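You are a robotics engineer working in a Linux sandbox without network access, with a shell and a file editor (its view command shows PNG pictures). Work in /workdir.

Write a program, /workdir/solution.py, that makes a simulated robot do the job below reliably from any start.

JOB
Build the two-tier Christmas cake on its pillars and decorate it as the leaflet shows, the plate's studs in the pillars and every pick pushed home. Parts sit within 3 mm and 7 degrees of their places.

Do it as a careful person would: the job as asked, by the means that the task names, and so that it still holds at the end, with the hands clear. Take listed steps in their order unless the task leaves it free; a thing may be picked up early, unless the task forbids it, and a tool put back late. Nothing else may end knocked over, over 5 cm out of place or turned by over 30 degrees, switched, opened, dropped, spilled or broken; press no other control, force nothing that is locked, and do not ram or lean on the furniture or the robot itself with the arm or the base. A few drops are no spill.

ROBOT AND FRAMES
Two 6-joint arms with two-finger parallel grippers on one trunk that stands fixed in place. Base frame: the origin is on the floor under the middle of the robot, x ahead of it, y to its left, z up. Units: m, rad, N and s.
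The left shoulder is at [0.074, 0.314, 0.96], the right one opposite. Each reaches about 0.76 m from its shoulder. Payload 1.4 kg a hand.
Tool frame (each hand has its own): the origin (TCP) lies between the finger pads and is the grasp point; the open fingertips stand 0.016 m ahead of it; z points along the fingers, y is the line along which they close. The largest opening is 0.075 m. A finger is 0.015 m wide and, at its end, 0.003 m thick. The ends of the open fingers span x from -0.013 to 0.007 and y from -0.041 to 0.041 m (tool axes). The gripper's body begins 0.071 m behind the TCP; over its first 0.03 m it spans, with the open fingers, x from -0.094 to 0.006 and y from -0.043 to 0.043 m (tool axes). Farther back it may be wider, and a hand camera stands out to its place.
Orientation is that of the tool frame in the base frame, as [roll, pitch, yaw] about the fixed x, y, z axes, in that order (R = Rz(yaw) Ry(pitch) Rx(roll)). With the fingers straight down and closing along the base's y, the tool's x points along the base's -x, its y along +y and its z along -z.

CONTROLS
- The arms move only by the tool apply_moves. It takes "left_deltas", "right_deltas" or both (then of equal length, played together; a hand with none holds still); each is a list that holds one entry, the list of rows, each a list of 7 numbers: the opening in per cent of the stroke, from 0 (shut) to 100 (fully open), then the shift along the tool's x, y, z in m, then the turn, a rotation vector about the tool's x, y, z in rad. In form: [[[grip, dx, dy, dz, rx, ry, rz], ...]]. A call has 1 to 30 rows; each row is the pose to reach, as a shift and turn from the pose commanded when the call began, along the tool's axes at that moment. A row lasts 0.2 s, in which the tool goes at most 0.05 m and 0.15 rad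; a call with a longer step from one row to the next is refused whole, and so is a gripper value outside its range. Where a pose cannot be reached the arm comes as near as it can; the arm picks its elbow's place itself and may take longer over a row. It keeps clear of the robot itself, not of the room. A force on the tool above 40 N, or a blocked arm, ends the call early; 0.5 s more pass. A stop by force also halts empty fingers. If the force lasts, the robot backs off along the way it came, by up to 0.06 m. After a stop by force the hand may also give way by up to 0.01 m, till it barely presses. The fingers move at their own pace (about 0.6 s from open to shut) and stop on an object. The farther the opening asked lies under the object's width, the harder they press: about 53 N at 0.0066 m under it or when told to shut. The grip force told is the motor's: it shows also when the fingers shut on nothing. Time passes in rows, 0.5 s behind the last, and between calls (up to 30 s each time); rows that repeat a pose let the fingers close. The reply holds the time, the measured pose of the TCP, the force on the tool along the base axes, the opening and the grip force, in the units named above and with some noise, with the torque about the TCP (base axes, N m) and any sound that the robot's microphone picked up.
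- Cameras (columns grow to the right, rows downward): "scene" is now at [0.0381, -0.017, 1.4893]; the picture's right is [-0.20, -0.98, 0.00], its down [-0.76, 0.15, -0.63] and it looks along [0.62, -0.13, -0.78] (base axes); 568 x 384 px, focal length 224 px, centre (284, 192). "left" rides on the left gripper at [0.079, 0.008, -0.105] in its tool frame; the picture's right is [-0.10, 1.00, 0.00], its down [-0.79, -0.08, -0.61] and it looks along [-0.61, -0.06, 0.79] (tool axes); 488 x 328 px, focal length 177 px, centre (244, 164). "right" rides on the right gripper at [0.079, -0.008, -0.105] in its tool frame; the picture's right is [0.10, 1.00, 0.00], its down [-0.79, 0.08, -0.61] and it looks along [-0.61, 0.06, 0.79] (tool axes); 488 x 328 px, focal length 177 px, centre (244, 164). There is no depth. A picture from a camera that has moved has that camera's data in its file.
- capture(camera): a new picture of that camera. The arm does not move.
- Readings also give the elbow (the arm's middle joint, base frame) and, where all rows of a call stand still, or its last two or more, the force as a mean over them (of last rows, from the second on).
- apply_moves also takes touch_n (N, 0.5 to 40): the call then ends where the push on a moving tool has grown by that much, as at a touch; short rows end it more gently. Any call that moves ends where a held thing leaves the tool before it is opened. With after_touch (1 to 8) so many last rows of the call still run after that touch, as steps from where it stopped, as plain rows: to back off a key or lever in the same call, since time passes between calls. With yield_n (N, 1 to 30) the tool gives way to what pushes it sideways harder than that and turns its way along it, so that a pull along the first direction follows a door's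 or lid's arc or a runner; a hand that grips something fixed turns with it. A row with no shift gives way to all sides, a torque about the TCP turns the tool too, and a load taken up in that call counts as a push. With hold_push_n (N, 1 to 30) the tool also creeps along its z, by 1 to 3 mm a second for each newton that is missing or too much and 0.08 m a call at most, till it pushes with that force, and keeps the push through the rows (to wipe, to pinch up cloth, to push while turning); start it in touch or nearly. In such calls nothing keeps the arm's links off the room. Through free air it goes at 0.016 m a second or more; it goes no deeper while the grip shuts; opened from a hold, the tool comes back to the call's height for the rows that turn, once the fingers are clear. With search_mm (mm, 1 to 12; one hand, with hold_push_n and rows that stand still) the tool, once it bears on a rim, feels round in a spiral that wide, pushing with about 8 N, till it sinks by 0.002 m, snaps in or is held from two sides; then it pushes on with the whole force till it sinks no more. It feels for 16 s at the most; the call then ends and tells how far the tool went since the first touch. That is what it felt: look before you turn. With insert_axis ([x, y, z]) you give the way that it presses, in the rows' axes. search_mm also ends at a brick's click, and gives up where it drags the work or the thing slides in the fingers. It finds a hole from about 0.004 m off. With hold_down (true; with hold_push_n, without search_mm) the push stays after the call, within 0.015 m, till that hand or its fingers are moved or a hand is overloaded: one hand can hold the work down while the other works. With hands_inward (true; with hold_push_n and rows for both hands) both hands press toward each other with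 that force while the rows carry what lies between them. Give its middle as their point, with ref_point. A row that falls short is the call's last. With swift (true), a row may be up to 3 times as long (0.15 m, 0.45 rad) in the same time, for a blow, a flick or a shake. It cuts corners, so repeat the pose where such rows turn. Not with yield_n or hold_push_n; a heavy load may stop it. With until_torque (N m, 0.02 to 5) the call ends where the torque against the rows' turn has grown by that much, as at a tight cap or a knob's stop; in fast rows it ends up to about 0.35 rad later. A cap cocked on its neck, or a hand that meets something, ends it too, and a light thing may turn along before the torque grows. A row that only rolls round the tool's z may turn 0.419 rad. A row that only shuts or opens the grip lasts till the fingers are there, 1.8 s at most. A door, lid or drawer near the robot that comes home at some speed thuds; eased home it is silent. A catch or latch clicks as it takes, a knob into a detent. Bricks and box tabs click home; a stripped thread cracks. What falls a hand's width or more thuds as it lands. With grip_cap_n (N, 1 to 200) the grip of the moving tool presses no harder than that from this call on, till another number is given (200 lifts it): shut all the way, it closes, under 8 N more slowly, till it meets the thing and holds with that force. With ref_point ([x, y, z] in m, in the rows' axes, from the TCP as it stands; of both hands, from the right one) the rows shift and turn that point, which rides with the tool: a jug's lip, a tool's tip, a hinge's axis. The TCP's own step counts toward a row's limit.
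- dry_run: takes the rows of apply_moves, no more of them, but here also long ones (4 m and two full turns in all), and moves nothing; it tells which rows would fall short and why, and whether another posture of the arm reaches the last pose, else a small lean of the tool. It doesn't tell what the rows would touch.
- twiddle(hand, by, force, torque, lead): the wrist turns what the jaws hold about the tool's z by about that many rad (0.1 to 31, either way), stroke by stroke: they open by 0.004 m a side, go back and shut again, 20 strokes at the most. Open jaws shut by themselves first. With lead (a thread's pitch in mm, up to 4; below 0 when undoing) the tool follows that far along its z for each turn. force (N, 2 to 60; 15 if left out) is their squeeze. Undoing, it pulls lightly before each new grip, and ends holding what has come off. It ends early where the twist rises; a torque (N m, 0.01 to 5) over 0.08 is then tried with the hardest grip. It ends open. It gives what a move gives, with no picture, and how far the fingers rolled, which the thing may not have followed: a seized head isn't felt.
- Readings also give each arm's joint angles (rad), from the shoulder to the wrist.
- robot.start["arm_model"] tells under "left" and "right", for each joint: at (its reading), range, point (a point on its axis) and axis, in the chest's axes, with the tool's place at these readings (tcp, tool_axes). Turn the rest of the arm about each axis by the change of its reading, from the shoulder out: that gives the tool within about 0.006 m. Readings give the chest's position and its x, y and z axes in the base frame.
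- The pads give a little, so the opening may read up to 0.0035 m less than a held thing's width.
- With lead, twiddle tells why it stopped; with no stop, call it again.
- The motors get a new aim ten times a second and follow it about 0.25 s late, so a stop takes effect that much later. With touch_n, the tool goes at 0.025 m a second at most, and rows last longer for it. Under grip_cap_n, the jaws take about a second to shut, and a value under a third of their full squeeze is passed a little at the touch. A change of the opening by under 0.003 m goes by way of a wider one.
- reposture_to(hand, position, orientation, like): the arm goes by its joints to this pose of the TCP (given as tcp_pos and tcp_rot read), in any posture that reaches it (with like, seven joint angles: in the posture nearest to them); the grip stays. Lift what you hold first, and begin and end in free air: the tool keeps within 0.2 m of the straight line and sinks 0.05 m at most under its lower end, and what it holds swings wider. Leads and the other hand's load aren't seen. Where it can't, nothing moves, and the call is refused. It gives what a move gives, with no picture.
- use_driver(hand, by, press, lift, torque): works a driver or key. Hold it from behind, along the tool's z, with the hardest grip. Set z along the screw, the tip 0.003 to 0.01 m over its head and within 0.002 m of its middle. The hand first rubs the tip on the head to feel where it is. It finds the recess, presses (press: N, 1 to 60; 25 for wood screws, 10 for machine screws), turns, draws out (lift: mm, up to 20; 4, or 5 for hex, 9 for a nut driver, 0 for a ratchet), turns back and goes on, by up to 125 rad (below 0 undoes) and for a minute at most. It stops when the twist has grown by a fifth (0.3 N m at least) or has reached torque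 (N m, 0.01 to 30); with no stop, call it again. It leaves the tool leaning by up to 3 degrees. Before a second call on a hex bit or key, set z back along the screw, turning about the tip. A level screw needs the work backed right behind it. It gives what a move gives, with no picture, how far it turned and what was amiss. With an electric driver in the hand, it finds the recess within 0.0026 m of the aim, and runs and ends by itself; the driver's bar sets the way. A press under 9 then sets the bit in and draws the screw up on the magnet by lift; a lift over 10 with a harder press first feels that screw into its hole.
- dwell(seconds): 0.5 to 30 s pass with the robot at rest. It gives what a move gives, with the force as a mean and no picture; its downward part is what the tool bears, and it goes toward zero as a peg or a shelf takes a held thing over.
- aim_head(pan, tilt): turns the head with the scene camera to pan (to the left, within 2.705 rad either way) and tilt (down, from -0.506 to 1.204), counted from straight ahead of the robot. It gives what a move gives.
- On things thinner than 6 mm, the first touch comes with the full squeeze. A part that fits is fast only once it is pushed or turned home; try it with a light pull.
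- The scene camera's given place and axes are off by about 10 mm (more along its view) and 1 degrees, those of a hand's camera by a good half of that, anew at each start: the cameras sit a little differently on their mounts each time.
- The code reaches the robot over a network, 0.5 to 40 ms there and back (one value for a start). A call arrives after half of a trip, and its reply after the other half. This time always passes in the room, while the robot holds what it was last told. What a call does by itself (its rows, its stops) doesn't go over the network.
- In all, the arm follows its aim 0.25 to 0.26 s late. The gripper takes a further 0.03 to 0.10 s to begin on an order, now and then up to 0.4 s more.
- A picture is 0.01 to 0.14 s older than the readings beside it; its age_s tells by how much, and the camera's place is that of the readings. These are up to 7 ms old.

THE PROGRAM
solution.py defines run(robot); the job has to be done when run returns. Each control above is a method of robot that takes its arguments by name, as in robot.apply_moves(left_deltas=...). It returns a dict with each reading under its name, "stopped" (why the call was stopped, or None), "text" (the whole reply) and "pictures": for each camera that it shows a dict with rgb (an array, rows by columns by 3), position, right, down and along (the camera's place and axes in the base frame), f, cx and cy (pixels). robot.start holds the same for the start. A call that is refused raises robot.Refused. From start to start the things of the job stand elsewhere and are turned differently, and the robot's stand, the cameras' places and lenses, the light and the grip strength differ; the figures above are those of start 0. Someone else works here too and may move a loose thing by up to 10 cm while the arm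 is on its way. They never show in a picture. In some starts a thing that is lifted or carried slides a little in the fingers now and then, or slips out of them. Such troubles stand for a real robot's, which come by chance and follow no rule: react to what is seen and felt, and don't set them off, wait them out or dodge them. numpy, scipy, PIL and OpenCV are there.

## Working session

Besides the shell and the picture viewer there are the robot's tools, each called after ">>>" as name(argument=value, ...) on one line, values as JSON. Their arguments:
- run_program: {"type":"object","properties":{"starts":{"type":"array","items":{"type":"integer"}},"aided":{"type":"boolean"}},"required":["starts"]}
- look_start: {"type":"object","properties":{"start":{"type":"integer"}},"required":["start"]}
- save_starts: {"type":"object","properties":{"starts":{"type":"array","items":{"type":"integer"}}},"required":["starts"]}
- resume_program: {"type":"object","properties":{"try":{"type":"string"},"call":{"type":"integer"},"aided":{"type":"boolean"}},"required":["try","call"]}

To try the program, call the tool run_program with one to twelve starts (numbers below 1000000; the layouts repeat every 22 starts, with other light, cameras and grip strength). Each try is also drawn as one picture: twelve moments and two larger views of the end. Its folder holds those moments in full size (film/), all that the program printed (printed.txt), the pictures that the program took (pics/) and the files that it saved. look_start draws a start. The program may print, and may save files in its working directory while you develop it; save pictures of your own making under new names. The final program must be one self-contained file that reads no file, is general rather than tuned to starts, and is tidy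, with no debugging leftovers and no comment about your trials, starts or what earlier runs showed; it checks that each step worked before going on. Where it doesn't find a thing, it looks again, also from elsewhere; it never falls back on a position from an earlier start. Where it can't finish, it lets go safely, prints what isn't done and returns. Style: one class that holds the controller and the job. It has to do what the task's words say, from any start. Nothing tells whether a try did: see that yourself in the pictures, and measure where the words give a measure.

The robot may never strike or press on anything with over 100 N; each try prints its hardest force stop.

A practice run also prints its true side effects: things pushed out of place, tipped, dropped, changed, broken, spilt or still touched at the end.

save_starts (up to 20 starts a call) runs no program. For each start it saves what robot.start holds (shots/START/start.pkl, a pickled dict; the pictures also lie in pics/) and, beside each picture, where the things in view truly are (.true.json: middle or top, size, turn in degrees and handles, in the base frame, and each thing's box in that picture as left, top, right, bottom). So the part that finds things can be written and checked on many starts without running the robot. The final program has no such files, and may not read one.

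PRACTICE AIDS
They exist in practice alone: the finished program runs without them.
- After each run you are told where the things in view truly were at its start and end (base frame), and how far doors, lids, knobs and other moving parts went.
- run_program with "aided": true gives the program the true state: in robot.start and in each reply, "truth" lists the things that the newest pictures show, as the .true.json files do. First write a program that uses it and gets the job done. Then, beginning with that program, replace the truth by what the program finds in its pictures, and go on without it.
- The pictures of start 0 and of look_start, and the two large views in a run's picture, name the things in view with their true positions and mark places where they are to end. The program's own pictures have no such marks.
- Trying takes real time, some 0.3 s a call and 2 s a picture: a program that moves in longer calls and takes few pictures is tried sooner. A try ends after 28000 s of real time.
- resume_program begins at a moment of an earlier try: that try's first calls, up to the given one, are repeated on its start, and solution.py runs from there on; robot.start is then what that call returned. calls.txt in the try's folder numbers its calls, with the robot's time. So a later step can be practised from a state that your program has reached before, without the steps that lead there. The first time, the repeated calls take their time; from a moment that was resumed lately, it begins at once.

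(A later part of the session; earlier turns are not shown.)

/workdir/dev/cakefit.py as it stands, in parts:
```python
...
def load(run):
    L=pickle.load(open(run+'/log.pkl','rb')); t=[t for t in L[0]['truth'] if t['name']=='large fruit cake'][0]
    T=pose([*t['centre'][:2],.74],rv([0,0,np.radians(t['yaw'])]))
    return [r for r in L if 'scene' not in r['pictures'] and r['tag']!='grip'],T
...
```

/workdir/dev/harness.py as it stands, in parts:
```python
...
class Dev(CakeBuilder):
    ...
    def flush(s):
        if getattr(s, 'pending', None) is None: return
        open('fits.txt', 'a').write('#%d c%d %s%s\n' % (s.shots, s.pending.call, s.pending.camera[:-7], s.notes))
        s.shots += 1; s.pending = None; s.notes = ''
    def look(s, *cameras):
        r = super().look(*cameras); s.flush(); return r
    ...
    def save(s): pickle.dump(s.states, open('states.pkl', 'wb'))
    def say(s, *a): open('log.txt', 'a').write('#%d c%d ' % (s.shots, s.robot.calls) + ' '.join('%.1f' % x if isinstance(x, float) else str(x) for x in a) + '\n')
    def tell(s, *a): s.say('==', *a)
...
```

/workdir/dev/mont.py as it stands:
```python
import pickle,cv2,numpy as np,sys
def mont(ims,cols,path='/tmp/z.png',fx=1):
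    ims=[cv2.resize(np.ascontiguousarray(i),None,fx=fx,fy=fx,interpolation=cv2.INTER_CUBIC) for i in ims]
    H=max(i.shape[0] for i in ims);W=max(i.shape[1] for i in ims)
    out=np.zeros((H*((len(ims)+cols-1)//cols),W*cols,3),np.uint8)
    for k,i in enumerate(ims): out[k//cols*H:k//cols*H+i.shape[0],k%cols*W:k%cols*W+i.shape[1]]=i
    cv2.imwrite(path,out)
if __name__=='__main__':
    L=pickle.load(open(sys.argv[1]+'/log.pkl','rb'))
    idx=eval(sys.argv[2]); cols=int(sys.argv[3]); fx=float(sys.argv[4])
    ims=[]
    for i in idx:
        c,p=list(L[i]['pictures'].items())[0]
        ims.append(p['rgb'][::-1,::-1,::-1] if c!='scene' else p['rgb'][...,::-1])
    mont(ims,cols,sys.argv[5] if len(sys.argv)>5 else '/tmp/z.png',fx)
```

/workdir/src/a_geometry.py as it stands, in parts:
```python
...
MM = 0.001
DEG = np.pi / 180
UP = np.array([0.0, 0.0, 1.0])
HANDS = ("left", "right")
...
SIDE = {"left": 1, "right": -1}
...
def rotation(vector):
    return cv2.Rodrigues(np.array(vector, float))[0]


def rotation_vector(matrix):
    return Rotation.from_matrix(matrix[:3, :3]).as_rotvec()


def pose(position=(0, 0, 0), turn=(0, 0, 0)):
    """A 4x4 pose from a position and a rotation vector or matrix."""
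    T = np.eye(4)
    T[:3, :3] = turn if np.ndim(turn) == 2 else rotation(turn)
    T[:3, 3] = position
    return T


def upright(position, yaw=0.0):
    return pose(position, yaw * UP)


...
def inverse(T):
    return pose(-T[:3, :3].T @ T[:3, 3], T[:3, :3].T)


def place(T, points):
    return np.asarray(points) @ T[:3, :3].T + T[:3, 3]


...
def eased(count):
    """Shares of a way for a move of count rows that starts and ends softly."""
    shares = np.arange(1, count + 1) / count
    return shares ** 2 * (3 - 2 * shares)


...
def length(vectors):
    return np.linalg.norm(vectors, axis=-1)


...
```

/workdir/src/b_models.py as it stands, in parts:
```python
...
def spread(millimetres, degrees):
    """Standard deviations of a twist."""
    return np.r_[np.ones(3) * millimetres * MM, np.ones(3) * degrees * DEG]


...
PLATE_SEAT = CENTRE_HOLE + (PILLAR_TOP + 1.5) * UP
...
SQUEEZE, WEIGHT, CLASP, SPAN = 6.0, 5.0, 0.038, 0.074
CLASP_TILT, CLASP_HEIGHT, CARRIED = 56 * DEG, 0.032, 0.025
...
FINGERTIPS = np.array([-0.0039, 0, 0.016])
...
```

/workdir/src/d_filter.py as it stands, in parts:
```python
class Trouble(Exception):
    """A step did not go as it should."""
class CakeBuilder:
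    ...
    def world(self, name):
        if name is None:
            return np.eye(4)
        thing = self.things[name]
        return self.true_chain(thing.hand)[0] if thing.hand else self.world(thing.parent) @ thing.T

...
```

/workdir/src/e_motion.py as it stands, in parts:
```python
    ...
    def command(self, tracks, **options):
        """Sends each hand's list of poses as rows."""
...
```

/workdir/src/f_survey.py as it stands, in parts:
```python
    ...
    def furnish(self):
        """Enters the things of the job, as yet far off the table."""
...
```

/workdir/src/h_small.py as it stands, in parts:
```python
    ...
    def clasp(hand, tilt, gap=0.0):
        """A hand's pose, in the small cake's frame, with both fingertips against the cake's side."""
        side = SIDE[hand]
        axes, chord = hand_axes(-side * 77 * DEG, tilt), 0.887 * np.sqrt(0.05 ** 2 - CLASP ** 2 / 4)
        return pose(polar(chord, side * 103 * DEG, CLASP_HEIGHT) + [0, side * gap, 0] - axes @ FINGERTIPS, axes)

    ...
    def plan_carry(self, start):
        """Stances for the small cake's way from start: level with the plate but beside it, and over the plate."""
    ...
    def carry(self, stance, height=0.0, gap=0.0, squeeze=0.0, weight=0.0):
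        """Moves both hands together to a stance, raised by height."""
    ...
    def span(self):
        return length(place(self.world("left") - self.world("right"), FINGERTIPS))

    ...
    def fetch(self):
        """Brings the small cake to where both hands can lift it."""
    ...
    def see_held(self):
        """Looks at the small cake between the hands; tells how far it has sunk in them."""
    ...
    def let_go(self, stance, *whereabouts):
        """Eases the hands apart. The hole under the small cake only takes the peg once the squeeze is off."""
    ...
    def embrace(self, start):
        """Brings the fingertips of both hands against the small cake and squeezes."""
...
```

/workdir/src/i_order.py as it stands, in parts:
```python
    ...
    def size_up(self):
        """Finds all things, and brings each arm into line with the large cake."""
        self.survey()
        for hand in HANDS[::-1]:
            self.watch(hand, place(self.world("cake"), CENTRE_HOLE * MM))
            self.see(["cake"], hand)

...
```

View /workdir/runs/045_start4/film/01_10s.png

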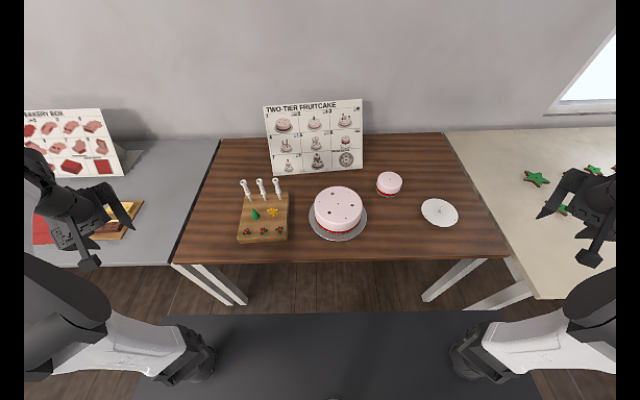

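```bash
cd /workdir && python3 - <<'E'
import pickle,numpy as np
s=pickle.load(open('shots/0/start.pkl','rb'))
for h in ('right',):
    m=s['arm_model'][h]
    for k in m: print(h,k,m[k])
print(s.keys())
E
cat dev/off.py; cat /tmp/raw.py; cat dev/ins.py
```

```text
right at [0.77213, 0.30508, 0.0, 1.42855, 1.4008, 1.57289, 0.76184]
right range [[-2.58309, 3.01942], [-1.53589, 2.05949], [0.0, 0.0], [0.03491, 3.05433], [-1.53589, 1.53589], [0.03491, 3.10669], [-2.05949, 2.05949]]
right point [[0.06, -0.3, -0.0409], [0.0743, -0.286, 0.0], [0.0743, -0.286, 0.0], [0.1311, -0.2307, 0.2518], [0.3113, -0.0552, 0.2713], [0.34, -0.0273, 0.1976], [0.3119, -0.0548, 0.162]]
right axis [[0.0, 0.0, 1.0], [-0.6976, 0.7164, 0.0], [0.0, 0.0, 0.0], [-0.6976, 0.7164, 0.0], [-0.6976, 0.7164, 0.0], [-0.7164, -0.6976, -0.0071], [0.0065, 0.0034, -1.0]]
right slides [False, False, False, False, False, False, False]
right tcp [0.2688, -0.0548, 0.0307]
right tool_axes [[-0.9999, -0.0102, -0.0066], [-0.0102, 0.9999, 0.0034], [0.0065, 0.0034, -1.0]]
dict_keys(['stopped', 'text', 'time', 'left_tcp_pos', 'left_tcp_rot', 'left_force', 'left_moment', 'left_opening', 'left_finger_force', 'left_joint angles', 'left_elbow', 'right_tcp_pos', 'right_tcp_rot', 'right_force', 'right_moment', 'right_opening', 'right_finger_force', 'right_joint angles', 'right_elbow', 'chest position', 'chest axes', 'head pan, tilt', 'pictures', 'arm_model'])
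import sys,pickle,json,glob,time,os; sys.path.insert(0,'/workdir/dev')
from mont import mont
for f in sorted(glob.glob('/workdir/src/[a-y]_*.py'))[:3]: exec(compile(open(f).read(),f,'exec'))
exec(compile(''.join(open(f).read() for f in sorted(glob.glob('/workdir/src/[a-y]_*.py'))[3:]),'cls','exec'))
exec(open('/workdir/dev/harness.py').read())
CakeBuilder.notes=""
def fresh(start): return CakeBuilder(Record(start=pickle.load(open(f'/workdir/shots/{start}/start.pkl','rb'))))
def truths(start): return json.load(open(f'/workdir/shots/{start}/pics/000_scene.true.json'))['things']
def restore(run,i,start=None):
    S=pickle.load(open(f'/workdir/runs/{run}/states.pkl','rb')) if isinstance(run,str) else run
    state,c,pic,truth=S[i]; things,cov,arms=pickle.loads(state); b=fresh(0); b.arms=arms; b.covariance=cov
    for n,(p,T,rows) in things.items():
        k=kind_of(n)
        b.things[n]=Record(parent=p,T=T,rows=rows,hand=n[:-4] if n.endswith(' arm') else None,solids=hand_solids(round(arms[n].opening/MM,1)) if n in HANDS else furniture(.33) if n=='table' else SQUEEZED.solids if n=='small cake' and p=='right' else MODELS.get(k,()),error=SQUEEZED.error if n=='small cake' and p=='right' else MODEL_ERROR)
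    return b,b.make_view(c,pic),truth
def replay(run,first,last,start=None,show=None):
    """carries the filter through the pictures of a run (joints from the pictures)"""
    S=pickle.load(open(f'/workdir/runs/{run}/states.pkl','rb')); b,v,t=restore(S,first); b.__class__=Dev; ims=[]
    for i in range(first,last+1):
        arms=pickle.loads(S[i][0])[2]
        for h in HANDS:
            b.note_joints(h,arms[h].joints); b.arms[h].opening=arms[h].opening; b.things[h].solids=hand_solids(round(arms[h].opening/MM,1))
        v=CakeBuilder.make_view(b,S[i][1],S[i][2]); b.notes=''; t0=time.time(); b.take_in(v); print('#%d %s%s %.1fs'%(i,S[i][1],b.notes,time.time()-t0)); ims.append(draw(b,v))
    return b,ims
def relook(S,i):
    b,v,t=restore(S,i); b.__class__=Dev; b.notes=''; b.take_in(v); return b,v,'#%d %s%s'%(i,S[i][1],b.notes)
def layout(start):
    d={}
    for f in glob.glob(f'/workdir/shots/{start}/pics/*.true.json'):
        for t in json.load(open(f))['things']: d[TRUE[t['name']]]=t
    L={n:upright([*d[n]['centre'][:2],TABLE_Z+STANDING[n]*MM],d[n]['yaw']*DEG) for n in STANDING if n in d}
    if 'block' not in L: L['block']=upright([*d['tree']['centre'][:2],TABLE_Z],d['tree']['yaw']*DEG)@pose((.03,.0116,0))
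    return L
def ideal(start):
    b=fresh(start); b.furnish(); b.table_edge=.35; b.things['table'].solids=furniture(.33)
    for n,T in layout(start).items(): b.reset(n,None,T,spread(1,1))
    return b
import sys,pickle,cv2,numpy as np
sys.path.insert(0,'/workdir/dev')
from mont import mont
from types import SimpleNamespace as Record
ims=[]; cols=int(sys.argv[1]); half=int(sys.argv[2])
for a in sys.argv[3:]:
    run,idx=a.split(':'); S=pickle.load(open(f'/workdir/runs/{run}/states.pkl','rb'))
    for i in eval(idx+','):
        _,c,p,t=S[i]; im=(255*(p['rgb']/255)**.8)[...,::-1].astype('u1'); arms=pickle.loads(S[i][0])[2]
        if c!='scene': im=im[::-1,::-1]
        im=np.ascontiguousarray(im)
        if half: im=cv2.resize(cv2.getRectSubPix(im,(2*half,2*half),(im.shape[1]/2,im.shape[0]/2)),(380,380),interpolation=cv2.INTER_CUBIC)
        else: im=cv2.resize(im,(610,410),interpolation=cv2.INTER_CUBIC)
        cv2.putText(im,f'{run[-2:]} #{i} {c[0]} '+('%.1f'%(arms[c].opening*1e3) if c!='scene' else ''),(5,20),0,.6,(0,255,255),2); ims.append(im)
mont(ims,cols)
"""one line for each pick and insertion of a run"""
import sys,re,glob
want=sys.argv[2].split(',') if len(sys.argv)>2 else ['']
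for f in sorted(glob.glob(f'/workdir/runs/{sys.argv[1]}*/log.txt'),key=lambda f:int(f.split('start')[-1].split('/')[0])):
    cur='';st=f.split('start')[-1].split('/')[0]; show=False
    for l in open(f):
        m=re.search(r'(#\d+) c\d+ == (\S+(?: \d)?) (left|right) tilt (\d+)',l)
        if m:
            if cur and show: print(cur)
            cur=f'{st} {m[1]} {m[2]} {m[3][0]}{m[4]}'; show=any(m[2].startswith(w) for w in want)
        m=re.search(r'in hand (\S+) \[(\S+) (\S+) (\S+)',l)
        if m: cur+=f' w{m[1]}'
        m=re.search(r'tip \[(\S+) (\S+) (\S+)\] lean \[.*?\] \[\S+ \S+ (\S+)\](?: true .*? tilt (\d+))?',l)
        if m and float(m[3])<9: cur+=' %.1f/%.1f'%((float(m[1])**2+float(m[2])**2)**.5,float(m[3]))+(f'({float(m[4]):.0f}N,{m[5]}°)' if float(m[3])<0 else '')
        m=re.search(r'== (\S+(?: \d)?) \[(\S+) (\S+) (\S+) (\S+) (\S+) \S+ (?:true \[.*?, .*?, (.*?)\] tilt (\d+))?',l)
        if m and m[1] not in('plan','high','dragged'): cur+=f' => {m[2]},{m[3]},{m[4]} {m[5]},{m[6]} z{m[7]} {m[8]}°'
        m=re.search(r'(#\d+).*== TROUBLE (.*?)( [\d.]+)?$',l)
        if m: cur+=f' !!{m[1]} '+m[2].replace('the ','').replace(' where it should be','')[:60]
    if cur and show: print(cur)
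```

```bash
cd /workdir && for f in runs/043*/log.txt runs/045*/log.txt; do grep -H ' held ' $f | sed -e 's#runs/##; s#/log.txt##' | sed -E 's/held \[[^]]*\] (\[[^]]*\]) (\[[^]]*\]) span ([0-9.]+).*tilt ([0-9]+).*/rot \1 cradled \2 span \3 tilt \4/' | cut -c1-130 | head -3; done
```

```text
043_start23:#185 c622 rot [-3.4 0.1 -0.1] cradled [13.1 -2.8 -35.1 -2.4 -0.6 -2.3] span 77.7 tilt 4
043_start23:#187 c625 rot [0.1 0.8 -2.1] cradled [12.8 -1.8 -37.0 -0.8 0.1 -3.3] span 75.6 tilt 0
043_start23:#189 c628 rot [-4.3 10.7 -5.0] cradled [9.1 -5.5 -43.2 -5.9 10.6 -4.4] span 75.5 tilt 13
043_start25:#209 c686 rot [-2.6 1.4 -3.5] cradled [12.0 -0.2 -36.1 0.6 1.0 -2.2] span 75.6 tilt 3
043_start25:#211 c689 rot [-1.3 -0.1 -4.0] cradled [12.4 0.1 -38.8 0.2 0.1 -3.1] span 74.8 tilt 2
043_start26:#193 c632 rot [-1.4 0.7 -1.8] cradled [12.5 0.2 -36.2 0.1 0.1 -1.5] span 76.1 tilt 2
043_start26:#195 c635 rot [6.1 2.8 -12.1] cradled [11.1 1.2 -38.7 0.6 2.9 -1.5] span 74.7 tilt 6
043_start26:#197 c638 rot [1.5 3.2 -2.1] cradled [11.3 -0.3 -39.4 0.0 2.8 -1.5] span 76.0 tilt 3
043_start29:c190 == STOPPED stopped in row 22 (left hand): the held thing left the tool; the commanded pose is now the measured on
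043_start29:#65 c190 == TROUBLE the robot was stopped: stopped in row 22 (left hand): the held thing left the tool; the commanded 
043_start31:#194 c633 rot [-2.3 -0.5 -2.7] cradled [13.3 1.8 -35.8 2.7 -1.0 -1.9] span 76.6 tilt 2
043_start32:#219 c706 rot [-3.1 1.3 -2.3] cradled [12.6 -1.5 -34.4 -0.5 0.4 -1.6] span 77.7 tilt 3
043_start32:#221 c709 rot [1.0 1.4 -3.7] cradled [11.9 -1.2 -35.9 -0.3 1.3 -3.2] span 76.0 tilt 2
043_start33:c34 == STOPPED stopped in row 16 (left hand): the held thing left the tool; the commanded pose is now the measured one
043_start33:#10 c34 == TROUBLE the robot was stopped: stopped in row 16 (left hand): the held thing left the tool; the commanded p
043_start35:#206 c686 rot [-3.5 0.6 0.1] cradled [13.1 -1.3 -35.0 -0.7 -0.5 -0.7] span 77.5 tilt 3
043_start37:#187 c609 rot [-1.1 1.8 -3.1] cradled [11.8 0.4 -34.9 1.1 1.0 -2.4] span 76.4 tilt 2
043_start38:#208 c693 rot [-2.9 1.1 -2.4] cradled [12.9 -0.5 -34.5 -2.2 0.6 -1.0] span 75.6 tilt 3
043_start38:#210 c696 rot [4.7 1.2 -4.0] cradled [12.7 0.9 -36.7 -1.2 0.9 -2.5] span 74.4 tilt 4
043_start40:c30 == STOPPED stopped in row 14 (left hand): the held thing left the tool; the commanded pose is now the measured one
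043_start40:#9 c30 == TROUBLE the robot was stopped: stopped in row 14 (left hand): the held thing left the tool; the commanded po
043_start42:#201 c654 rot [-4.8 -7.5 4.1] cradled [18.5 0.8 -35.7 -0.9 -8.1 -1.0] span 75.9 tilt 10
043_start42:#203 c657 rot [-3.4 -11.4 -5.5] cradled [21.3 1.1 -37.4 -1.6 -11.6 -0.9] span 74.4 tilt 12
043_start42:#205 c660 rot [-2.9 -3.8 -3.9] cradled [16.6 -0.8 -39.6 -3.5 -4.4 -0.6] span 74.8 tilt 5
045_start11:#11 c37 rot [-15.2 6.0 0.6] cradled [8.2 -7.8 -43.8 -11.0 5.2 1.6] span 75.3 tilt 16
045_start12:#11 c34 rot [-0.3 12.0 -0.8] cradled [6.0 -1.9 -38.9 -1.6 11.2 -0.4] span 83.9 tilt 12
045_start12:#15 c41 rot [7.1 26.7 -9.9] cradled [-2.4 -0.7 -39.2 -0.7 26.8 0.9] span 84.1 tilt 27
045_start14:#11 c39 rot [-3.6 12.5 -2.7] cradled [6.4 -1.0 -39.1 -1.5 12.0 -1.7] span 81.7 tilt 13
045_start14:#13 c54 rot [-0.7 19.4 -3.5] cradled [1.8 0.2 -40.8 -0.5 18.9 -2.4] span 80.6 tilt 19
045_start14:#15 c71 rot [3.9 24.7 -5.9] cradled [-1.8 -1.0 -41.2 -1.1 24.6 -6.3] span 80.2 tilt 25
045_start15:#11 c38 rot [-3.8 3.5 -1.7] cradled [11.8 -0.2 -36.0 0.1 3.0 -2.1] span 79.2 tilt 5
045_start17:#11 c37 rot [-3.7 0.2 -2.7] cradled [13.2 -0.0 -35.4 -2.0 -0.3 -0.8] span 77.8 tilt 4
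045_start17:#13 c42 rot [9.8 -6.3 -13.4] cradled [17.1 0.0 -41.4 0.4 -6.0 -1.5] span 78.9 tilt 11
045_start17:#15 c47 rot [0.1 -6.1 -3.3] cradled [18.1 -1.4 -47.0 -1.0 -6.1 -1.8] span 77.0 tilt 6
045_start18:#11 c38 rot [-4.1 0.7 -0.0] cradled [12.8 -0.8 -34.4 -1.0 -0.0 1.3] span 80.6 tilt 4
045_start4:#11 c41 rot [-2.5 2.4 -1.3] cradled [11.8 0.3 -35.1 0.3 2.0 0.2] span 77.1 tilt 4
045_start9:#11 c40 rot [-4.3 -0.3 0.8] cradled [13.3 -2.5 -34.6 -1.8 -0.6 0.2] span 77.0 tilt 5
045_start9:#13 c55 rot [0.8 -4.3 -9.1] cradled [16.1 -1.5 -36.1 -0.9 -4.4 0.6] span 76.9 tilt 5
045_start9:#15 c70 rot [0.1 -8.1 0.7] cradled [19.1 -2.8 -37.1 -1.6 -7.9 1.2] span 74.3 tilt 8
```

```bash
cd /workdir && cat > /tmp/e3.py <<'E'
PARAMS={(539,-44):(38,6),(575,-53):(38,5),(543,-44):(38,6),(618,-38):(38,5),(541,-16):(38,6),(550,-26):(38,5),(596,-71):(38,6),(594,-33):(38,5),(601,-55):(38,6),(556,-41):(38,5),(564,-54):(38,6),(627,15):(38,5)}
def probe(b,tag):
    t=[t for t in b.robot.truth if t['name']=='small fruit cake']
    L,R=[place(b.world(h),FINGERTIPS) for h in HANDS]; mid=(L+R)/2
    s='%s span %.1f dz %.1f dx %.1f F %s %s'%(tag,b.span()*1e3,(L-R)[2]*1e3,(L-R)[0]*1e3,np.array(b.reading['left_force']),np.array(b.reading['right_force']))
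    if t: s+=' rel %s tilt %s yaw %s'%((np.array(t[0]['centre'])-mid)*1e3,t[0]['tilt'],t[0]['yaw'])
    b.say('P',mid*1e3,s)
def blend(a,c,s): return Record(point=(1-s)*a.point+s*c.point,yaw=(1-s)*a.yaw+s*c.yaw,tilt=(1-s)*a.tilt+s*c.tilt)
def bear(b,first,second,span):
    def poses(st): return {h:upright(st.point,st.yaw)@b.clasp(h,st.tilt,(span-0.0801)/2)@pose(FINGERTIPS) for h in HANDS}
    A,B=poses(first),poses(second)
    n=int(max(max(length((A[h]-B[h])[:3,3]),.2*length(rotation_vector(inverse(A[h])@B[h]))) for h in HANDS)/.015)+1
    for k in range(n):
        A,B=poses(blend(first,second,k/n)),poses(blend(first,second,(k+1)/n))
        miss={h:A[h][:3,3]-place(b.world(h),FINGERTIPS) for h in HANDS}
        common=(miss['left']+miss['right'])/2; diff=np.clip((miss['left']-miss['right'])/2,-.003,.003)
        rows={}
        for h,arm in b.arms.items():
            sent=arm.command@pose(FINGERTIPS)
            shift=(B[h]-A[h])[:3,3]+.2*common+SIDE[h]*diff*(.4,.2,.35)
            turn=rotation_vector(B[h]@inverse(A[h]))+.15*rotation_vector(A[h]@inverse(b.world(h)))
            rows[h]=[pose(sent[:3,3]+s*shift,rotation(s*turn)@sent[:3,:3])@pose(-FINGERTIPS) for s in eased(4)]
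        b.command(rows); probe(b,'')
        if b.span()<span-.014: raise Trouble('fell')
def run(robot):
    global CLASP,SQUEEZE
    b = Dev(robot)
    c=[t for t in robot.start['truth'] if t['name']=='large fruit cake'][0]['centre']
    CLASP,SQUEEZE=PARAMS[min(PARAMS,key=lambda k:np.hypot(k[0]-c[0]*1e3,k[1]-c[1]*1e3))]; b.tell('PARAMS',CLASP,SQUEEZE); CLASP*=MM
    try:
        b.furnish(); b.size_up()
        start=b.fetch(); T=b.things['plate'].T
        b.things['plate'].T=b.world('cake')@pose(PLATE_SEAT*MM); high,end=b.plan_carry(start); b.things['plate'].T=T
        b.tell('high', high.point * 1e3, high.tilt / DEG, high.yaw / DEG, high.cost, 'end', end.tilt / DEG, end.yaw / DEG, end.cost)
        b.embrace(start); probe(b,'embraced')
        b.carry(start,CARRIED,0,SQUEEZE,WEIGHT); probe(b,'lifted'); b.see_held(); probe(b,'seen'); span=b.span()
        way=[Record(point=s.point+CARRIED*UP,yaw=s.yaw,tilt=s.tilt) for s in (start,high,end,high,start)]
        for first,second in zip(way,way[1:]):
            bear(b,first,second,span); sunk=b.see_held(); probe(b,'seen')
        b.carry(start,max(sunk,0),0,SQUEEZE)
        b.let_go(start, None, pose(start.point), spread((15, 15, 0.2), 0.05))
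        b.look(*HANDS)
    except Trouble as e:
        b.tell('GAVE UP', e, b.reading['time'])
    finally:
        b.flush(); b.save()
E
python3 -c "
import numpy as np
print(2*0.887*np.sqrt(.05**2-.038**2/4)*np.sin(103*np.pi/180))"
python3 dev/build.py dev/harness.py /tmp/e3.py; cat dev/build.py
```

```text
0.07994345995457379
import sys,glob
parts=sorted(glob.glob('/workdir/src/[a-z]_*.py'))
s=''.join(open(p).read() for p in parts if not (len(sys.argv)>1 and p.endswith('z_run.py')))
for p in sys.argv[1:]: s+='\n\n'+open(p).read()
open('/workdir/solution.py','w').write(s)
```

>>> run_program(starts=[4,9,11,12,14,15,17,18,21,1,5,13], aided=true)

```text
start 4: the program ran to its end; ended at 133 s after 44 calls; force stops 0; side effects: none; picture: runs/046_start4/film.png
truly, at the start (base frame, m): large fruit cake middle [0.539, -0.044, 0.783], turned -70.0 degrees; cake pillar middle [0.604, 0.307, 0.817], turned -87.0 degrees; holly pick middle [0.458, 0.295, 0.773], turned -87.0 degrees; cake pillar middle [0.607, 0.247, 0.817], turned -87.0 degrees; holly pick middle [0.46, 0.237, 0.773], turned -47.0 degrees; cake pillar middle [0.61, 0.187, 0.817], turned -87.0 degrees; holly pick middle [0.461, 0.178, 0.773], turned -7.0 degrees; sugar fir tree middle [0.524, 0.273, 0.792], turned -87.0 degrees; separator plate middle [0.541, -0.447, 0.763], turned -102.0 degrees; small fruit cake middle [0.679, -0.271, 0.77], turned -102.0 degrees; snowflake topper middle [0.527, 0.203, 0.789], turned -87.0 degrees; pillar block middle [0.537, 0.243, 0.758], turned -87.0 degrees
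truly, at the end (base frame, m): large fruit cake middle [0.539, -0.044, 0.783], turned -70.0 degrees; cake pillar middle [0.604, 0.307, 0.817], turned -87.0 degrees; cake pillar middle [0.607, 0.247, 0.817], turned -87.0 degrees; cake pillar middle [0.61, 0.187, 0.817], turned -87.0 degrees; holly pick middle [0.461, 0.178, 0.773], turned -7.0 degrees; separator plate middle [0.541, -0.447, 0.763], turned -102.0 degrees; small fruit cake middle [0.414, -0.253, 0.77], turned -59.0 degrees

start 9: the program ran to its end; ended at 164 s after 78 calls; force stops 0; side effects: none; picture: runs/046_start9/film.png
truly, at the start (base frame, m): large fruit cake middle [0.575, -0.053, 0.783], turned -89.0 degrees; cake pillar middle [0.643, 0.268, 0.817], turned -102.0 degrees; holly pick middle [0.498, 0.294, 0.773], turned -102.0 degrees; cake pillar middle [0.63, 0.209, 0.817], turned -102.0 degrees; holly pick middle [0.485, 0.237, 0.773], turned -62.0 degrees; cake pillar middle [0.618, 0.15, 0.817], turned -102.0 degrees; holly pick middle [0.471, 0.18, 0.773], turned -22.0 degrees; sugar fir tree middle [0.556, 0.256, 0.792], turned -102.0 degrees; separator plate middle [0.531, -0.439, 0.763], turned -121.0 degrees; small fruit cake middle [0.664, -0.27, 0.77], turned -79.0 degrees; snowflake topper middle [0.542, 0.187, 0.789], turned -102.0 degrees
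truly, at the end (base frame, m): large fruit cake middle [0.575, -0.053, 0.783], turned -89.0 degrees; cake pillar middle [0.643, 0.268, 0.817], turned -102.0 degrees; holly pick middle [0.498, 0.294, 0.773], turned -102.0 degrees; cake pillar middle [0.63, 0.209, 0.817], turned -102.0 degrees; holly pick middle [0.485, 0.237, 0.773], turned -62.0 degrees; cake pillar middle [0.618, 0.15, 0.817], turned -102.0 degrees; holly pick middle [0.471, 0.18, 0.773], turned -22.0 degrees; sugar fir tree middle [0.556, 0.256, 0.792], turned -102.0 degrees; separator plate middle [0.525, -0.485, 0.777], turned -133.0 degrees; small fruit cake middle [0.544, -0.382, 0.78], turned 134.0 degrees; snowflake topper middle [0.542, 0.187, 0.789], turned -102.0 degrees; two-tier fruitcake leaflet middle [0.865, -0.169, 0.873], turned -94.0 degrees; pillar block middle [0.562, 0.224, 0.758], turned -102.0 degrees

start 11: the program ran to its end; ended at 78 s after 23 calls; force stops 0; side effects: none; picture: runs/046_start11/film.png
truly, at the start (base frame, m): large fruit cake middle [0.543, -0.044, 0.783], turned -97.0 degrees; cake pillar middle [0.574, 0.332, 0.817], turned -62.0 degrees; holly pick middle [0.446, 0.259, 0.773], turned -62.0 degrees; cake pillar middle [0.602, 0.279, 0.817], turned -62.0 degrees; holly pick middle [0.473, 0.207, 0.773], turned -22.0 degrees; cake pillar middle [0.63, 0.226, 0.817], turned -62.0 degrees; holly pick middle [0.499, 0.154, 0.773], turned 18.0 degrees; sugar fir tree middle [0.515, 0.267, 0.792], turned -62.0 degrees; separator plate middle [0.525, -0.454, 0.763], turned -108.0 degrees; small fruit cake middle [0.674, -0.285, 0.77], turned -89.0 degrees; snowflake topper middle [0.548, 0.205, 0.789], turned -62.0 degrees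; pillar block middle [0.54, 0.246, 0.758], turned -62.0 degrees
truly, at the end (base frame, m): large fruit cake middle [0.543, -0.044, 0.783], turned -97.0 degrees; cake pillar middle [0.574, 0.332, 0.817], turned -62.0 degrees; holly pick middle [0.446, 0.259, 0.773], turned -62.0 degrees; cake pillar middle [0.602, 0.279, 0.817], turned -62.0 degrees; holly pick middle [0.473, 0.207, 0.773], turned -22.0 degrees; cake pillar middle [0.63, 0.226, 0.817], turned -62.0 degrees; holly pick middle [0.499, 0.154, 0.773], turned 18.0 degrees; sugar fir tree middle [0.515, 0.267, 0.792], turned -62.0 degrees; separator plate middle [0.525, -0.454, 0.763], turned -108.0 degrees; small fruit cake middle [0.434, -0.234, 0.77], turned -81.0 degrees; snowflake topper middle [0.548, 0.205, 0.789], turned -62.0 degrees

start 12: the program ran to its end; ended at 124 s after 52 calls; force stops 0; side effects: tc upper on the floor; picture: runs/046_start12/film.png
truly, at the start (base frame, m): large fruit cake middle [0.618, -0.038, 0.783], turned -98.0 degrees; cake pillar middle [0.646, 0.291, 0.817], turned -106.0 degrees; holly pick middle [0.503, 0.328, 0.773], turned -106.0 degrees; cake pillar middle [0.629, 0.234, 0.817], turned -106.0 degrees; holly pick middle [0.487, 0.272, 0.773], turned -66.0 degrees; cake pillar middle [0.612, 0.176, 0.817], turned -106.0 degrees; holly pick middle [0.468, 0.216, 0.773], turned -26.0 degrees; sugar fir tree middle [0.559, 0.285, 0.792], turned -106.0 degrees; separator plate middle [0.519, -0.444, 0.763], turned -92.0 degrees; small fruit cake middle [0.603, -0.243, 0.77], turned -87.0 degrees; snowflake topper middle [0.539, 0.218, 0.789], turned -106.0 degrees
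truly, at the end (base frame, m): large fruit cake middle [0.618, -0.038, 0.783], turned -98.0 degrees; cake pillar middle [0.646, 0.291, 0.817], turned -106.0 degrees; holly pick middle [0.503, 0.328, 0.773], turned -106.0 degrees; cake pillar middle [0.629, 0.234, 0.817], turned -106.0 degrees; holly pick middle [0.487, 0.272, 0.773], turned -66.0 degrees; cake pillar middle [0.612, 0.176, 0.817], turned -106.0 degrees; holly pick middle [0.468, 0.216, 0.773], turned -26.0 degrees; sugar fir tree middle [0.559, 0.285, 0.792], turned -106.0 degrees; separator plate middle [0.519, -0.444, 0.763], turned -92.0 degrees; small fruit cake middle [0.162, -0.34, 0.035], turned 105.0 degrees; snowflake topper middle [0.539, 0.218, 0.789], turned -106.0 degrees

start 14: the program ran to its end; ended at 124 s after 45 calls; force stops 0; side effects: none; picture: runs/046_start14/film.png
truly, at the start (base frame, m): large fruit cake middle [0.541, -0.016, 0.783], turned -95.0 degrees; cake pillar middle [0.629, 0.292, 0.817], turned -116.0 degrees; holly pick middle [0.495, 0.352, 0.773], turned -116.0 degrees; cake pillar middle [0.603, 0.238, 0.817], turned -116.0 degrees; holly pick middle [0.469, 0.3, 0.773], turned -76.0 degrees; cake pillar middle [0.577, 0.185, 0.817], turned -116.0 degrees; holly pick middle [0.442, 0.248, 0.773], turned -36.0 degrees; sugar fir tree middle [0.543, 0.301, 0.792], turned -116.0 degrees; separator plate middle [0.526, -0.436, 0.763], turned -103.0 degrees; small fruit cake middle [0.476, -0.247, 0.77], turned -121.0 degrees; snowflake topper middle [0.512, 0.238, 0.789], turned -116.0 degrees; pillar block middle [0.54, 0.269, 0.758], turned -116.0 degrees
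truly, at the end (base frame, m): large fruit cake middle [0.541, -0.016, 0.783], turned -95.0 degrees; cake pillar middle [0.629, 0.292, 0.817], turned -116.0 degrees; cake pillar middle [0.603, 0.238, 0.817], turned -116.0 degrees; cake pillar middle [0.577, 0.185, 0.817], turned -116.0 degrees; holly pick middle [0.442, 0.248, 0.773], turned -36.0 degrees; sugar fir tree middle [0.543, 0.301, 0.792], turned -116.0 degrees; separator plate middle [0.526, -0.436, 0.763], turned -103.0 degrees; small fruit cake middle [0.407, -0.287, 0.77], turned -63.0 degrees; snowflake topper middle [0.512, 0.238, 0.789], turned -116.0 degrees

start 15: the program ran to its end; ended at 149 s after 65 calls; force stops 0; side effects: none; picture: runs/046_start15/film.png
truly, at the start (base frame, m): large fruit cake middle [0.55, -0.026, 0.783], turned -102.0 degrees; cake pillar middle [0.616, 0.293, 0.817], turned -89.0 degrees; holly pick middle [0.469, 0.284, 0.773], turned -89.0 degrees; cake pillar middle [0.617, 0.233, 0.817], turned -89.0 degrees; holly pick middle [0.47, 0.226, 0.773], turned -49.0 degrees; cake pillar middle [0.619, 0.173, 0.817], turned -89.0 degrees; holly pick middle [0.469, 0.167, 0.773], turned -9.0 degrees; sugar fir tree middle [0.535, 0.261, 0.792], turned -89.0 degrees; separator plate middle [0.528, -0.431, 0.763], turned -91.0 degrees; small fruit cake middle [0.693, -0.277, 0.77], turned -116.0 degrees; snowflake topper middle [0.536, 0.191, 0.789], turned -89.0 degrees; pillar block middle [0.547, 0.231, 0.758], turned -89.0 degrees
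truly, at the end (base frame, m): large fruit cake middle [0.55, -0.026, 0.783], turned -102.0 degrees; cake pillar middle [0.616, 0.293, 0.817], turned -89.0 degrees; holly pick middle [0.469, 0.284, 0.773], turned -89.0 degrees; cake pillar middle [0.617, 0.233, 0.817], turned -89.0 degrees; holly pick middle [0.47, 0.226, 0.773], turned -49.0 degrees; cake pillar middle [0.619, 0.173, 0.817], turned -89.0 degrees; holly pick middle [0.469, 0.167, 0.773], turned -9.0 degrees; sugar fir tree middle [0.535, 0.261, 0.792], turned -89.0 degrees; separator plate middle [0.528, -0.431, 0.763], turned -91.0 degrees; small fruit cake middle [0.577, -0.085, 0.857], turned -171.0 degrees; snowflake topper middle [0.536, 0.191, 0.789], turned -89.0 degrees; pillar block middle [0.547, 0.231, 0.758], turned -89.0 degrees; two-tier fruitcake leaflet middle [0.909, 0.041, 0.873], turned -88.0 degrees

start 17: the program ran to its end; ended at 195 s after 106 calls; force stops 0; side effects: none; picture: runs/046_start17/film.png
truly, at the start (base frame, m): large fruit cake middle [0.596, -0.071, 0.783], turned -83.0 degrees; cake pillar middle [0.622, 0.253, 0.817], turned -92.0 degrees; holly pick middle [0.474, 0.254, 0.773], turned -92.0 degrees; cake pillar middle [0.619, 0.193, 0.817], turned -92.0 degrees; holly pick middle [0.471, 0.196, 0.773], turned -52.0 degrees; cake pillar middle [0.617, 0.133, 0.817], turned -92.0 degrees; holly pick middle [0.467, 0.137, 0.773], turned -12.0 degrees; sugar fir tree middle [0.538, 0.226, 0.792], turned -92.0 degrees; separator plate middle [0.542, -0.444, 0.763], turned -88.0 degrees; small fruit cake middle [0.647, -0.292, 0.77], turned -81.0 degrees; snowflake topper middle [0.536, 0.156, 0.789], turned -92.0 degrees
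truly, at the end (base frame, m): large fruit cake middle [0.596, -0.071, 0.783], turned -83.0 degrees; cake pillar middle [0.622, 0.253, 0.817], turned -92.0 degrees; cake pillar middle [0.619, 0.193, 0.817], turned -92.0 degrees; cake pillar middle [0.617, 0.133, 0.817], turned -92.0 degrees; separator plate middle [0.542, -0.444, 0.763], turned -88.0 degrees; small fruit cake middle [0.481, -0.231, 0.77], turned -87.0 degrees; pillar block middle [0.549, 0.196, 0.758], turned -92.0 degrees

start 18: the program ran to its end; ended at 144 s after 58 calls; force stops 0; side effects: tc upper is still touched; picture: runs/046_start18/film.png
truly, at the start (base frame, m): large fruit cake middle [0.594, -0.033, 0.783], turned -99.0 degrees; cake pillar middle [0.597, 0.286, 0.817], turned -108.0 degrees; holly pick middle [0.456, 0.328, 0.773], turned -108.0 degrees; cake pillar middle [0.578, 0.229, 0.817], turned -108.0 degrees; holly pick middle [0.437, 0.273, 0.773], turned -68.0 degrees; cake pillar middle [0.559, 0.172, 0.817], turned -108.0 degrees; holly pick middle [0.417, 0.217, 0.773], turned -28.0 degrees; sugar fir tree middle [0.51, 0.284, 0.792], turned -108.0 degrees; separator plate middle [0.528, -0.443, 0.763], turned -76.0 degrees; small fruit cake middle [0.65, -0.253, 0.77], turned -93.0 degrees; snowflake topper middle [0.488, 0.217, 0.789], turned -108.0 degrees; pillar block middle [0.512, 0.251, 0.758], turned -108.0 degrees
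truly, at the end (base frame, m): large fruit cake middle [0.594, -0.033, 0.783], turned -99.0 degrees; cake pillar middle [0.578, 0.229, 0.817], turned -108.0 degrees; holly pick middle [0.437, 0.273, 0.773], turned -68.0 degrees; cake pillar middle [0.559, 0.172, 0.817], turned -108.0 degrees; holly pick middle [0.417, 0.217, 0.773], turned -28.0 degrees; sugar fir tree middle [0.51, 0.284, 0.792], turned -108.0 degrees; separator plate middle [0.528, -0.443, 0.763], turned -76.0 degrees; small fruit cake middle [0.307, -0.028, 0.734], turned 97.0 degrees; snowflake topper middle [0.488, 0.217, 0.789], turned -108.0 degrees

start 21: the program ran to its end; ended at 136 s after 55 calls; force stops 0; side effects: none; picture: runs/046_start21/film.png
truly, at the start (base frame, m): large fruit cake middle [0.601, -0.055, 0.783], turned -80.0 degrees; cake pillar middle [0.609, 0.261, 0.817], turned -112.0 degrees; holly pick middle [0.471, 0.312, 0.773], turned -112.0 degrees; cake pillar middle [0.586, 0.205, 0.817], turned -112.0 degrees; holly pick middle [0.449, 0.258, 0.773], turned -72.0 degrees; cake pillar middle [0.564, 0.15, 0.817], turned -112.0 degrees; holly pick middle [0.425, 0.204, 0.773], turned -32.0 degrees; sugar fir tree middle [0.522, 0.264, 0.792], turned -112.0 degrees; separator plate middle [0.531, -0.418, 0.763], turned -88.0 degrees; small fruit cake middle [0.687, -0.287, 0.77], turned -73.0 degrees; snowflake topper middle [0.495, 0.199, 0.789], turned -112.0 degrees; pillar block middle [0.522, 0.232, 0.758], turned -112.0 degrees
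truly, at the end (base frame, m): large fruit cake middle [0.603, -0.052, 0.783], turned -80.0 degrees; cake pillar middle [0.609, 0.261, 0.817], turned -112.0 degrees; holly pick middle [0.471, 0.312, 0.773], turned -112.0 degrees; cake pillar middle [0.586, 0.205, 0.817], turned -112.0 degrees; holly pick middle [0.449, 0.258, 0.773], turned -72.0 degrees; cake pillar middle [0.564, 0.15, 0.817], turned -112.0 degrees; holly pick middle [0.425, 0.204, 0.773], turned -32.0 degrees; sugar fir tree middle [0.522, 0.264, 0.792], turned -112.0 degrees; separator plate middle [0.531, -0.418, 0.763], turned -88.0 degrees; small fruit cake middle [0.503, -0.16, 0.777], turned 32.0 degrees; snowflake topper middle [0.495, 0.199, 0.789], turned -112.0 degrees

start 1: the program ran to its end; ended at 140 s after 55 calls; force stops 0; side effects: none; picture: runs/046_start1/film.png
truly, at the start (base frame, m): large fruit cake middle [0.556, -0.041, 0.783], turned -65.0 degrees; cake pillar middle [0.571, 0.332, 0.817], turned -77.0 degrees; holly pick middle [0.429, 0.293, 0.773], turned -77.0 degrees; cake pillar middle [0.585, 0.273, 0.817], turned -77.0 degrees; holly pick middle [0.442, 0.236, 0.773], turned -37.0 degrees; cake pillar middle [0.598, 0.215, 0.817], turned -77.0 degrees; holly pick middle [0.454, 0.178, 0.773], turned 3.0 degrees; sugar fir tree middle [0.498, 0.284, 0.792], turned -77.0 degrees; separator plate middle [0.472, -0.405, 0.763], turned -70.0 degrees; small fruit cake middle [0.633, -0.276, 0.77], turned -95.0 degrees; snowflake topper middle [0.514, 0.216, 0.789], turned -77.0 degrees; pillar block middle [0.517, 0.257, 0.758], turned -77.0 degrees
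truly, at the end (base frame, m): large fruit cake middle [0.556, -0.041, 0.783], turned -65.0 degrees; cake pillar middle [0.571, 0.332, 0.817], turned -77.0 degrees; holly pick middle [0.429, 0.293, 0.773], turned -77.0 degrees; cake pillar middle [0.585, 0.273, 0.817], turned -77.0 degrees; holly pick middle [0.442, 0.236, 0.773], turned -37.0 degrees; cake pillar middle [0.598, 0.215, 0.817], turned -77.0 degrees; holly pick middle [0.454, 0.178, 0.773], turned 3.0 degrees; sugar fir tree middle [0.498, 0.284, 0.792], turned -77.0 degrees; separator plate middle [0.472, -0.405, 0.763], turned -70.0 degrees; small fruit cake middle [0.403, -0.166, 0.77], turned -83.0 degrees; snowflake topper middle [0.514, 0.216, 0.789], turned -77.0 degrees

start 5: the program ran to its end; ended at 141 s after 47 calls; force stops 0; side effects: none; picture: runs/046_start5/film.png
truly, at the start (base frame, m): large fruit cake middle [0.564, -0.054, 0.783], turned -108.0 degrees; cake pillar middle [0.577, 0.324, 0.817], turned -85.0 degrees; holly pick middle [0.431, 0.306, 0.773], turned -85.0 degrees; cake pillar middle [0.582, 0.264, 0.817], turned -85.0 degrees; holly pick middle [0.435, 0.248, 0.773], turned -45.0 degrees; cake pillar middle [0.587, 0.204, 0.817], turned -85.0 degrees; holly pick middle [0.438, 0.189, 0.773], turned -5.0 degrees; sugar fir tree middle [0.498, 0.287, 0.792], turned -85.0 degrees; separator plate middle [0.463, -0.41, 0.763], turned -98.0 degrees; small fruit cake middle [0.627, -0.3, 0.77], turned -74.0 degrees; snowflake topper middle [0.504, 0.217, 0.789], turned -85.0 degrees; pillar block middle [0.512, 0.258, 0.758], turned -85.0 degrees
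truly, at the end (base frame, m): large fruit cake middle [0.564, -0.054, 0.783], turned -108.0 degrees; cake pillar middle [0.577, 0.324, 0.817], turned -85.0 degrees; cake pillar middle [0.582, 0.264, 0.817], turned -85.0 degrees; cake pillar middle [0.587, 0.204, 0.817], turned -85.0 degrees; holly pick middle [0.438, 0.189, 0.773], turned -5.0 degrees; sugar fir tree middle [0.498, 0.287, 0.792], turned -85.0 degrees; separator plate middle [0.463, -0.41, 0.763], turned -98.0 degrees; small fruit cake middle [0.384, -0.301, 0.77], turned -79.0 degrees; snowflake topper middle [0.504, 0.217, 0.789], turned -85.0 degrees

start 13: the program ran to its end; ended at 123 s after 49 calls; force stops 0; side effects: none; picture: runs/046_start13/film.png
truly, at the start (base frame, m): large fruit cake middle [0.627, 0.015, 0.783], turned -112.0 degrees; holly pick middle [0.431, 0.344, 0.773], turned -90.0 degrees; cake pillar middle [0.578, 0.288, 0.817], turned -90.0 degrees; holly pick middle [0.431, 0.286, 0.773], turned -50.0 degrees; cake pillar middle [0.578, 0.228, 0.817], turned -90.0 degrees; holly pick middle [0.429, 0.227, 0.773], turned -10.0 degrees; sugar fir tree middle [0.496, 0.319, 0.792], turned -90.0 degrees; separator plate middle [0.476, -0.385, 0.763], turned -55.0 degrees; small fruit cake middle [0.661, -0.222, 0.77], turned -98.0 degrees; snowflake topper middle [0.496, 0.249, 0.789], turned -90.0 degrees; pillar block middle [0.508, 0.289, 0.758], turned -90.0 degrees
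truly, at the end (base frame, m): large fruit cake middle [0.627, 0.015, 0.783], turned -112.0 degrees; cake pillar middle [0.578, 0.348, 0.817], turned -90.0 degrees; cake pillar middle [0.578, 0.288, 0.817], turned -90.0 degrees; holly pick middle [0.431, 0.286, 0.773], turned -50.0 degrees; cake pillar middle [0.578, 0.228, 0.817], turned -90.0 degrees; holly pick middle [0.429, 0.227, 0.773], turned -10.0 degrees; sugar fir tree middle [0.496, 0.319, 0.792], turned -90.0 degrees; separator plate middle [0.476, -0.385, 0.763], turned -55.0 degrees; small fruit cake middle [0.415, -0.214, 0.791], turned -99.0 degrees; snowflake topper middle [0.496, 0.249, 0.789], turned -90.0 degrees
```

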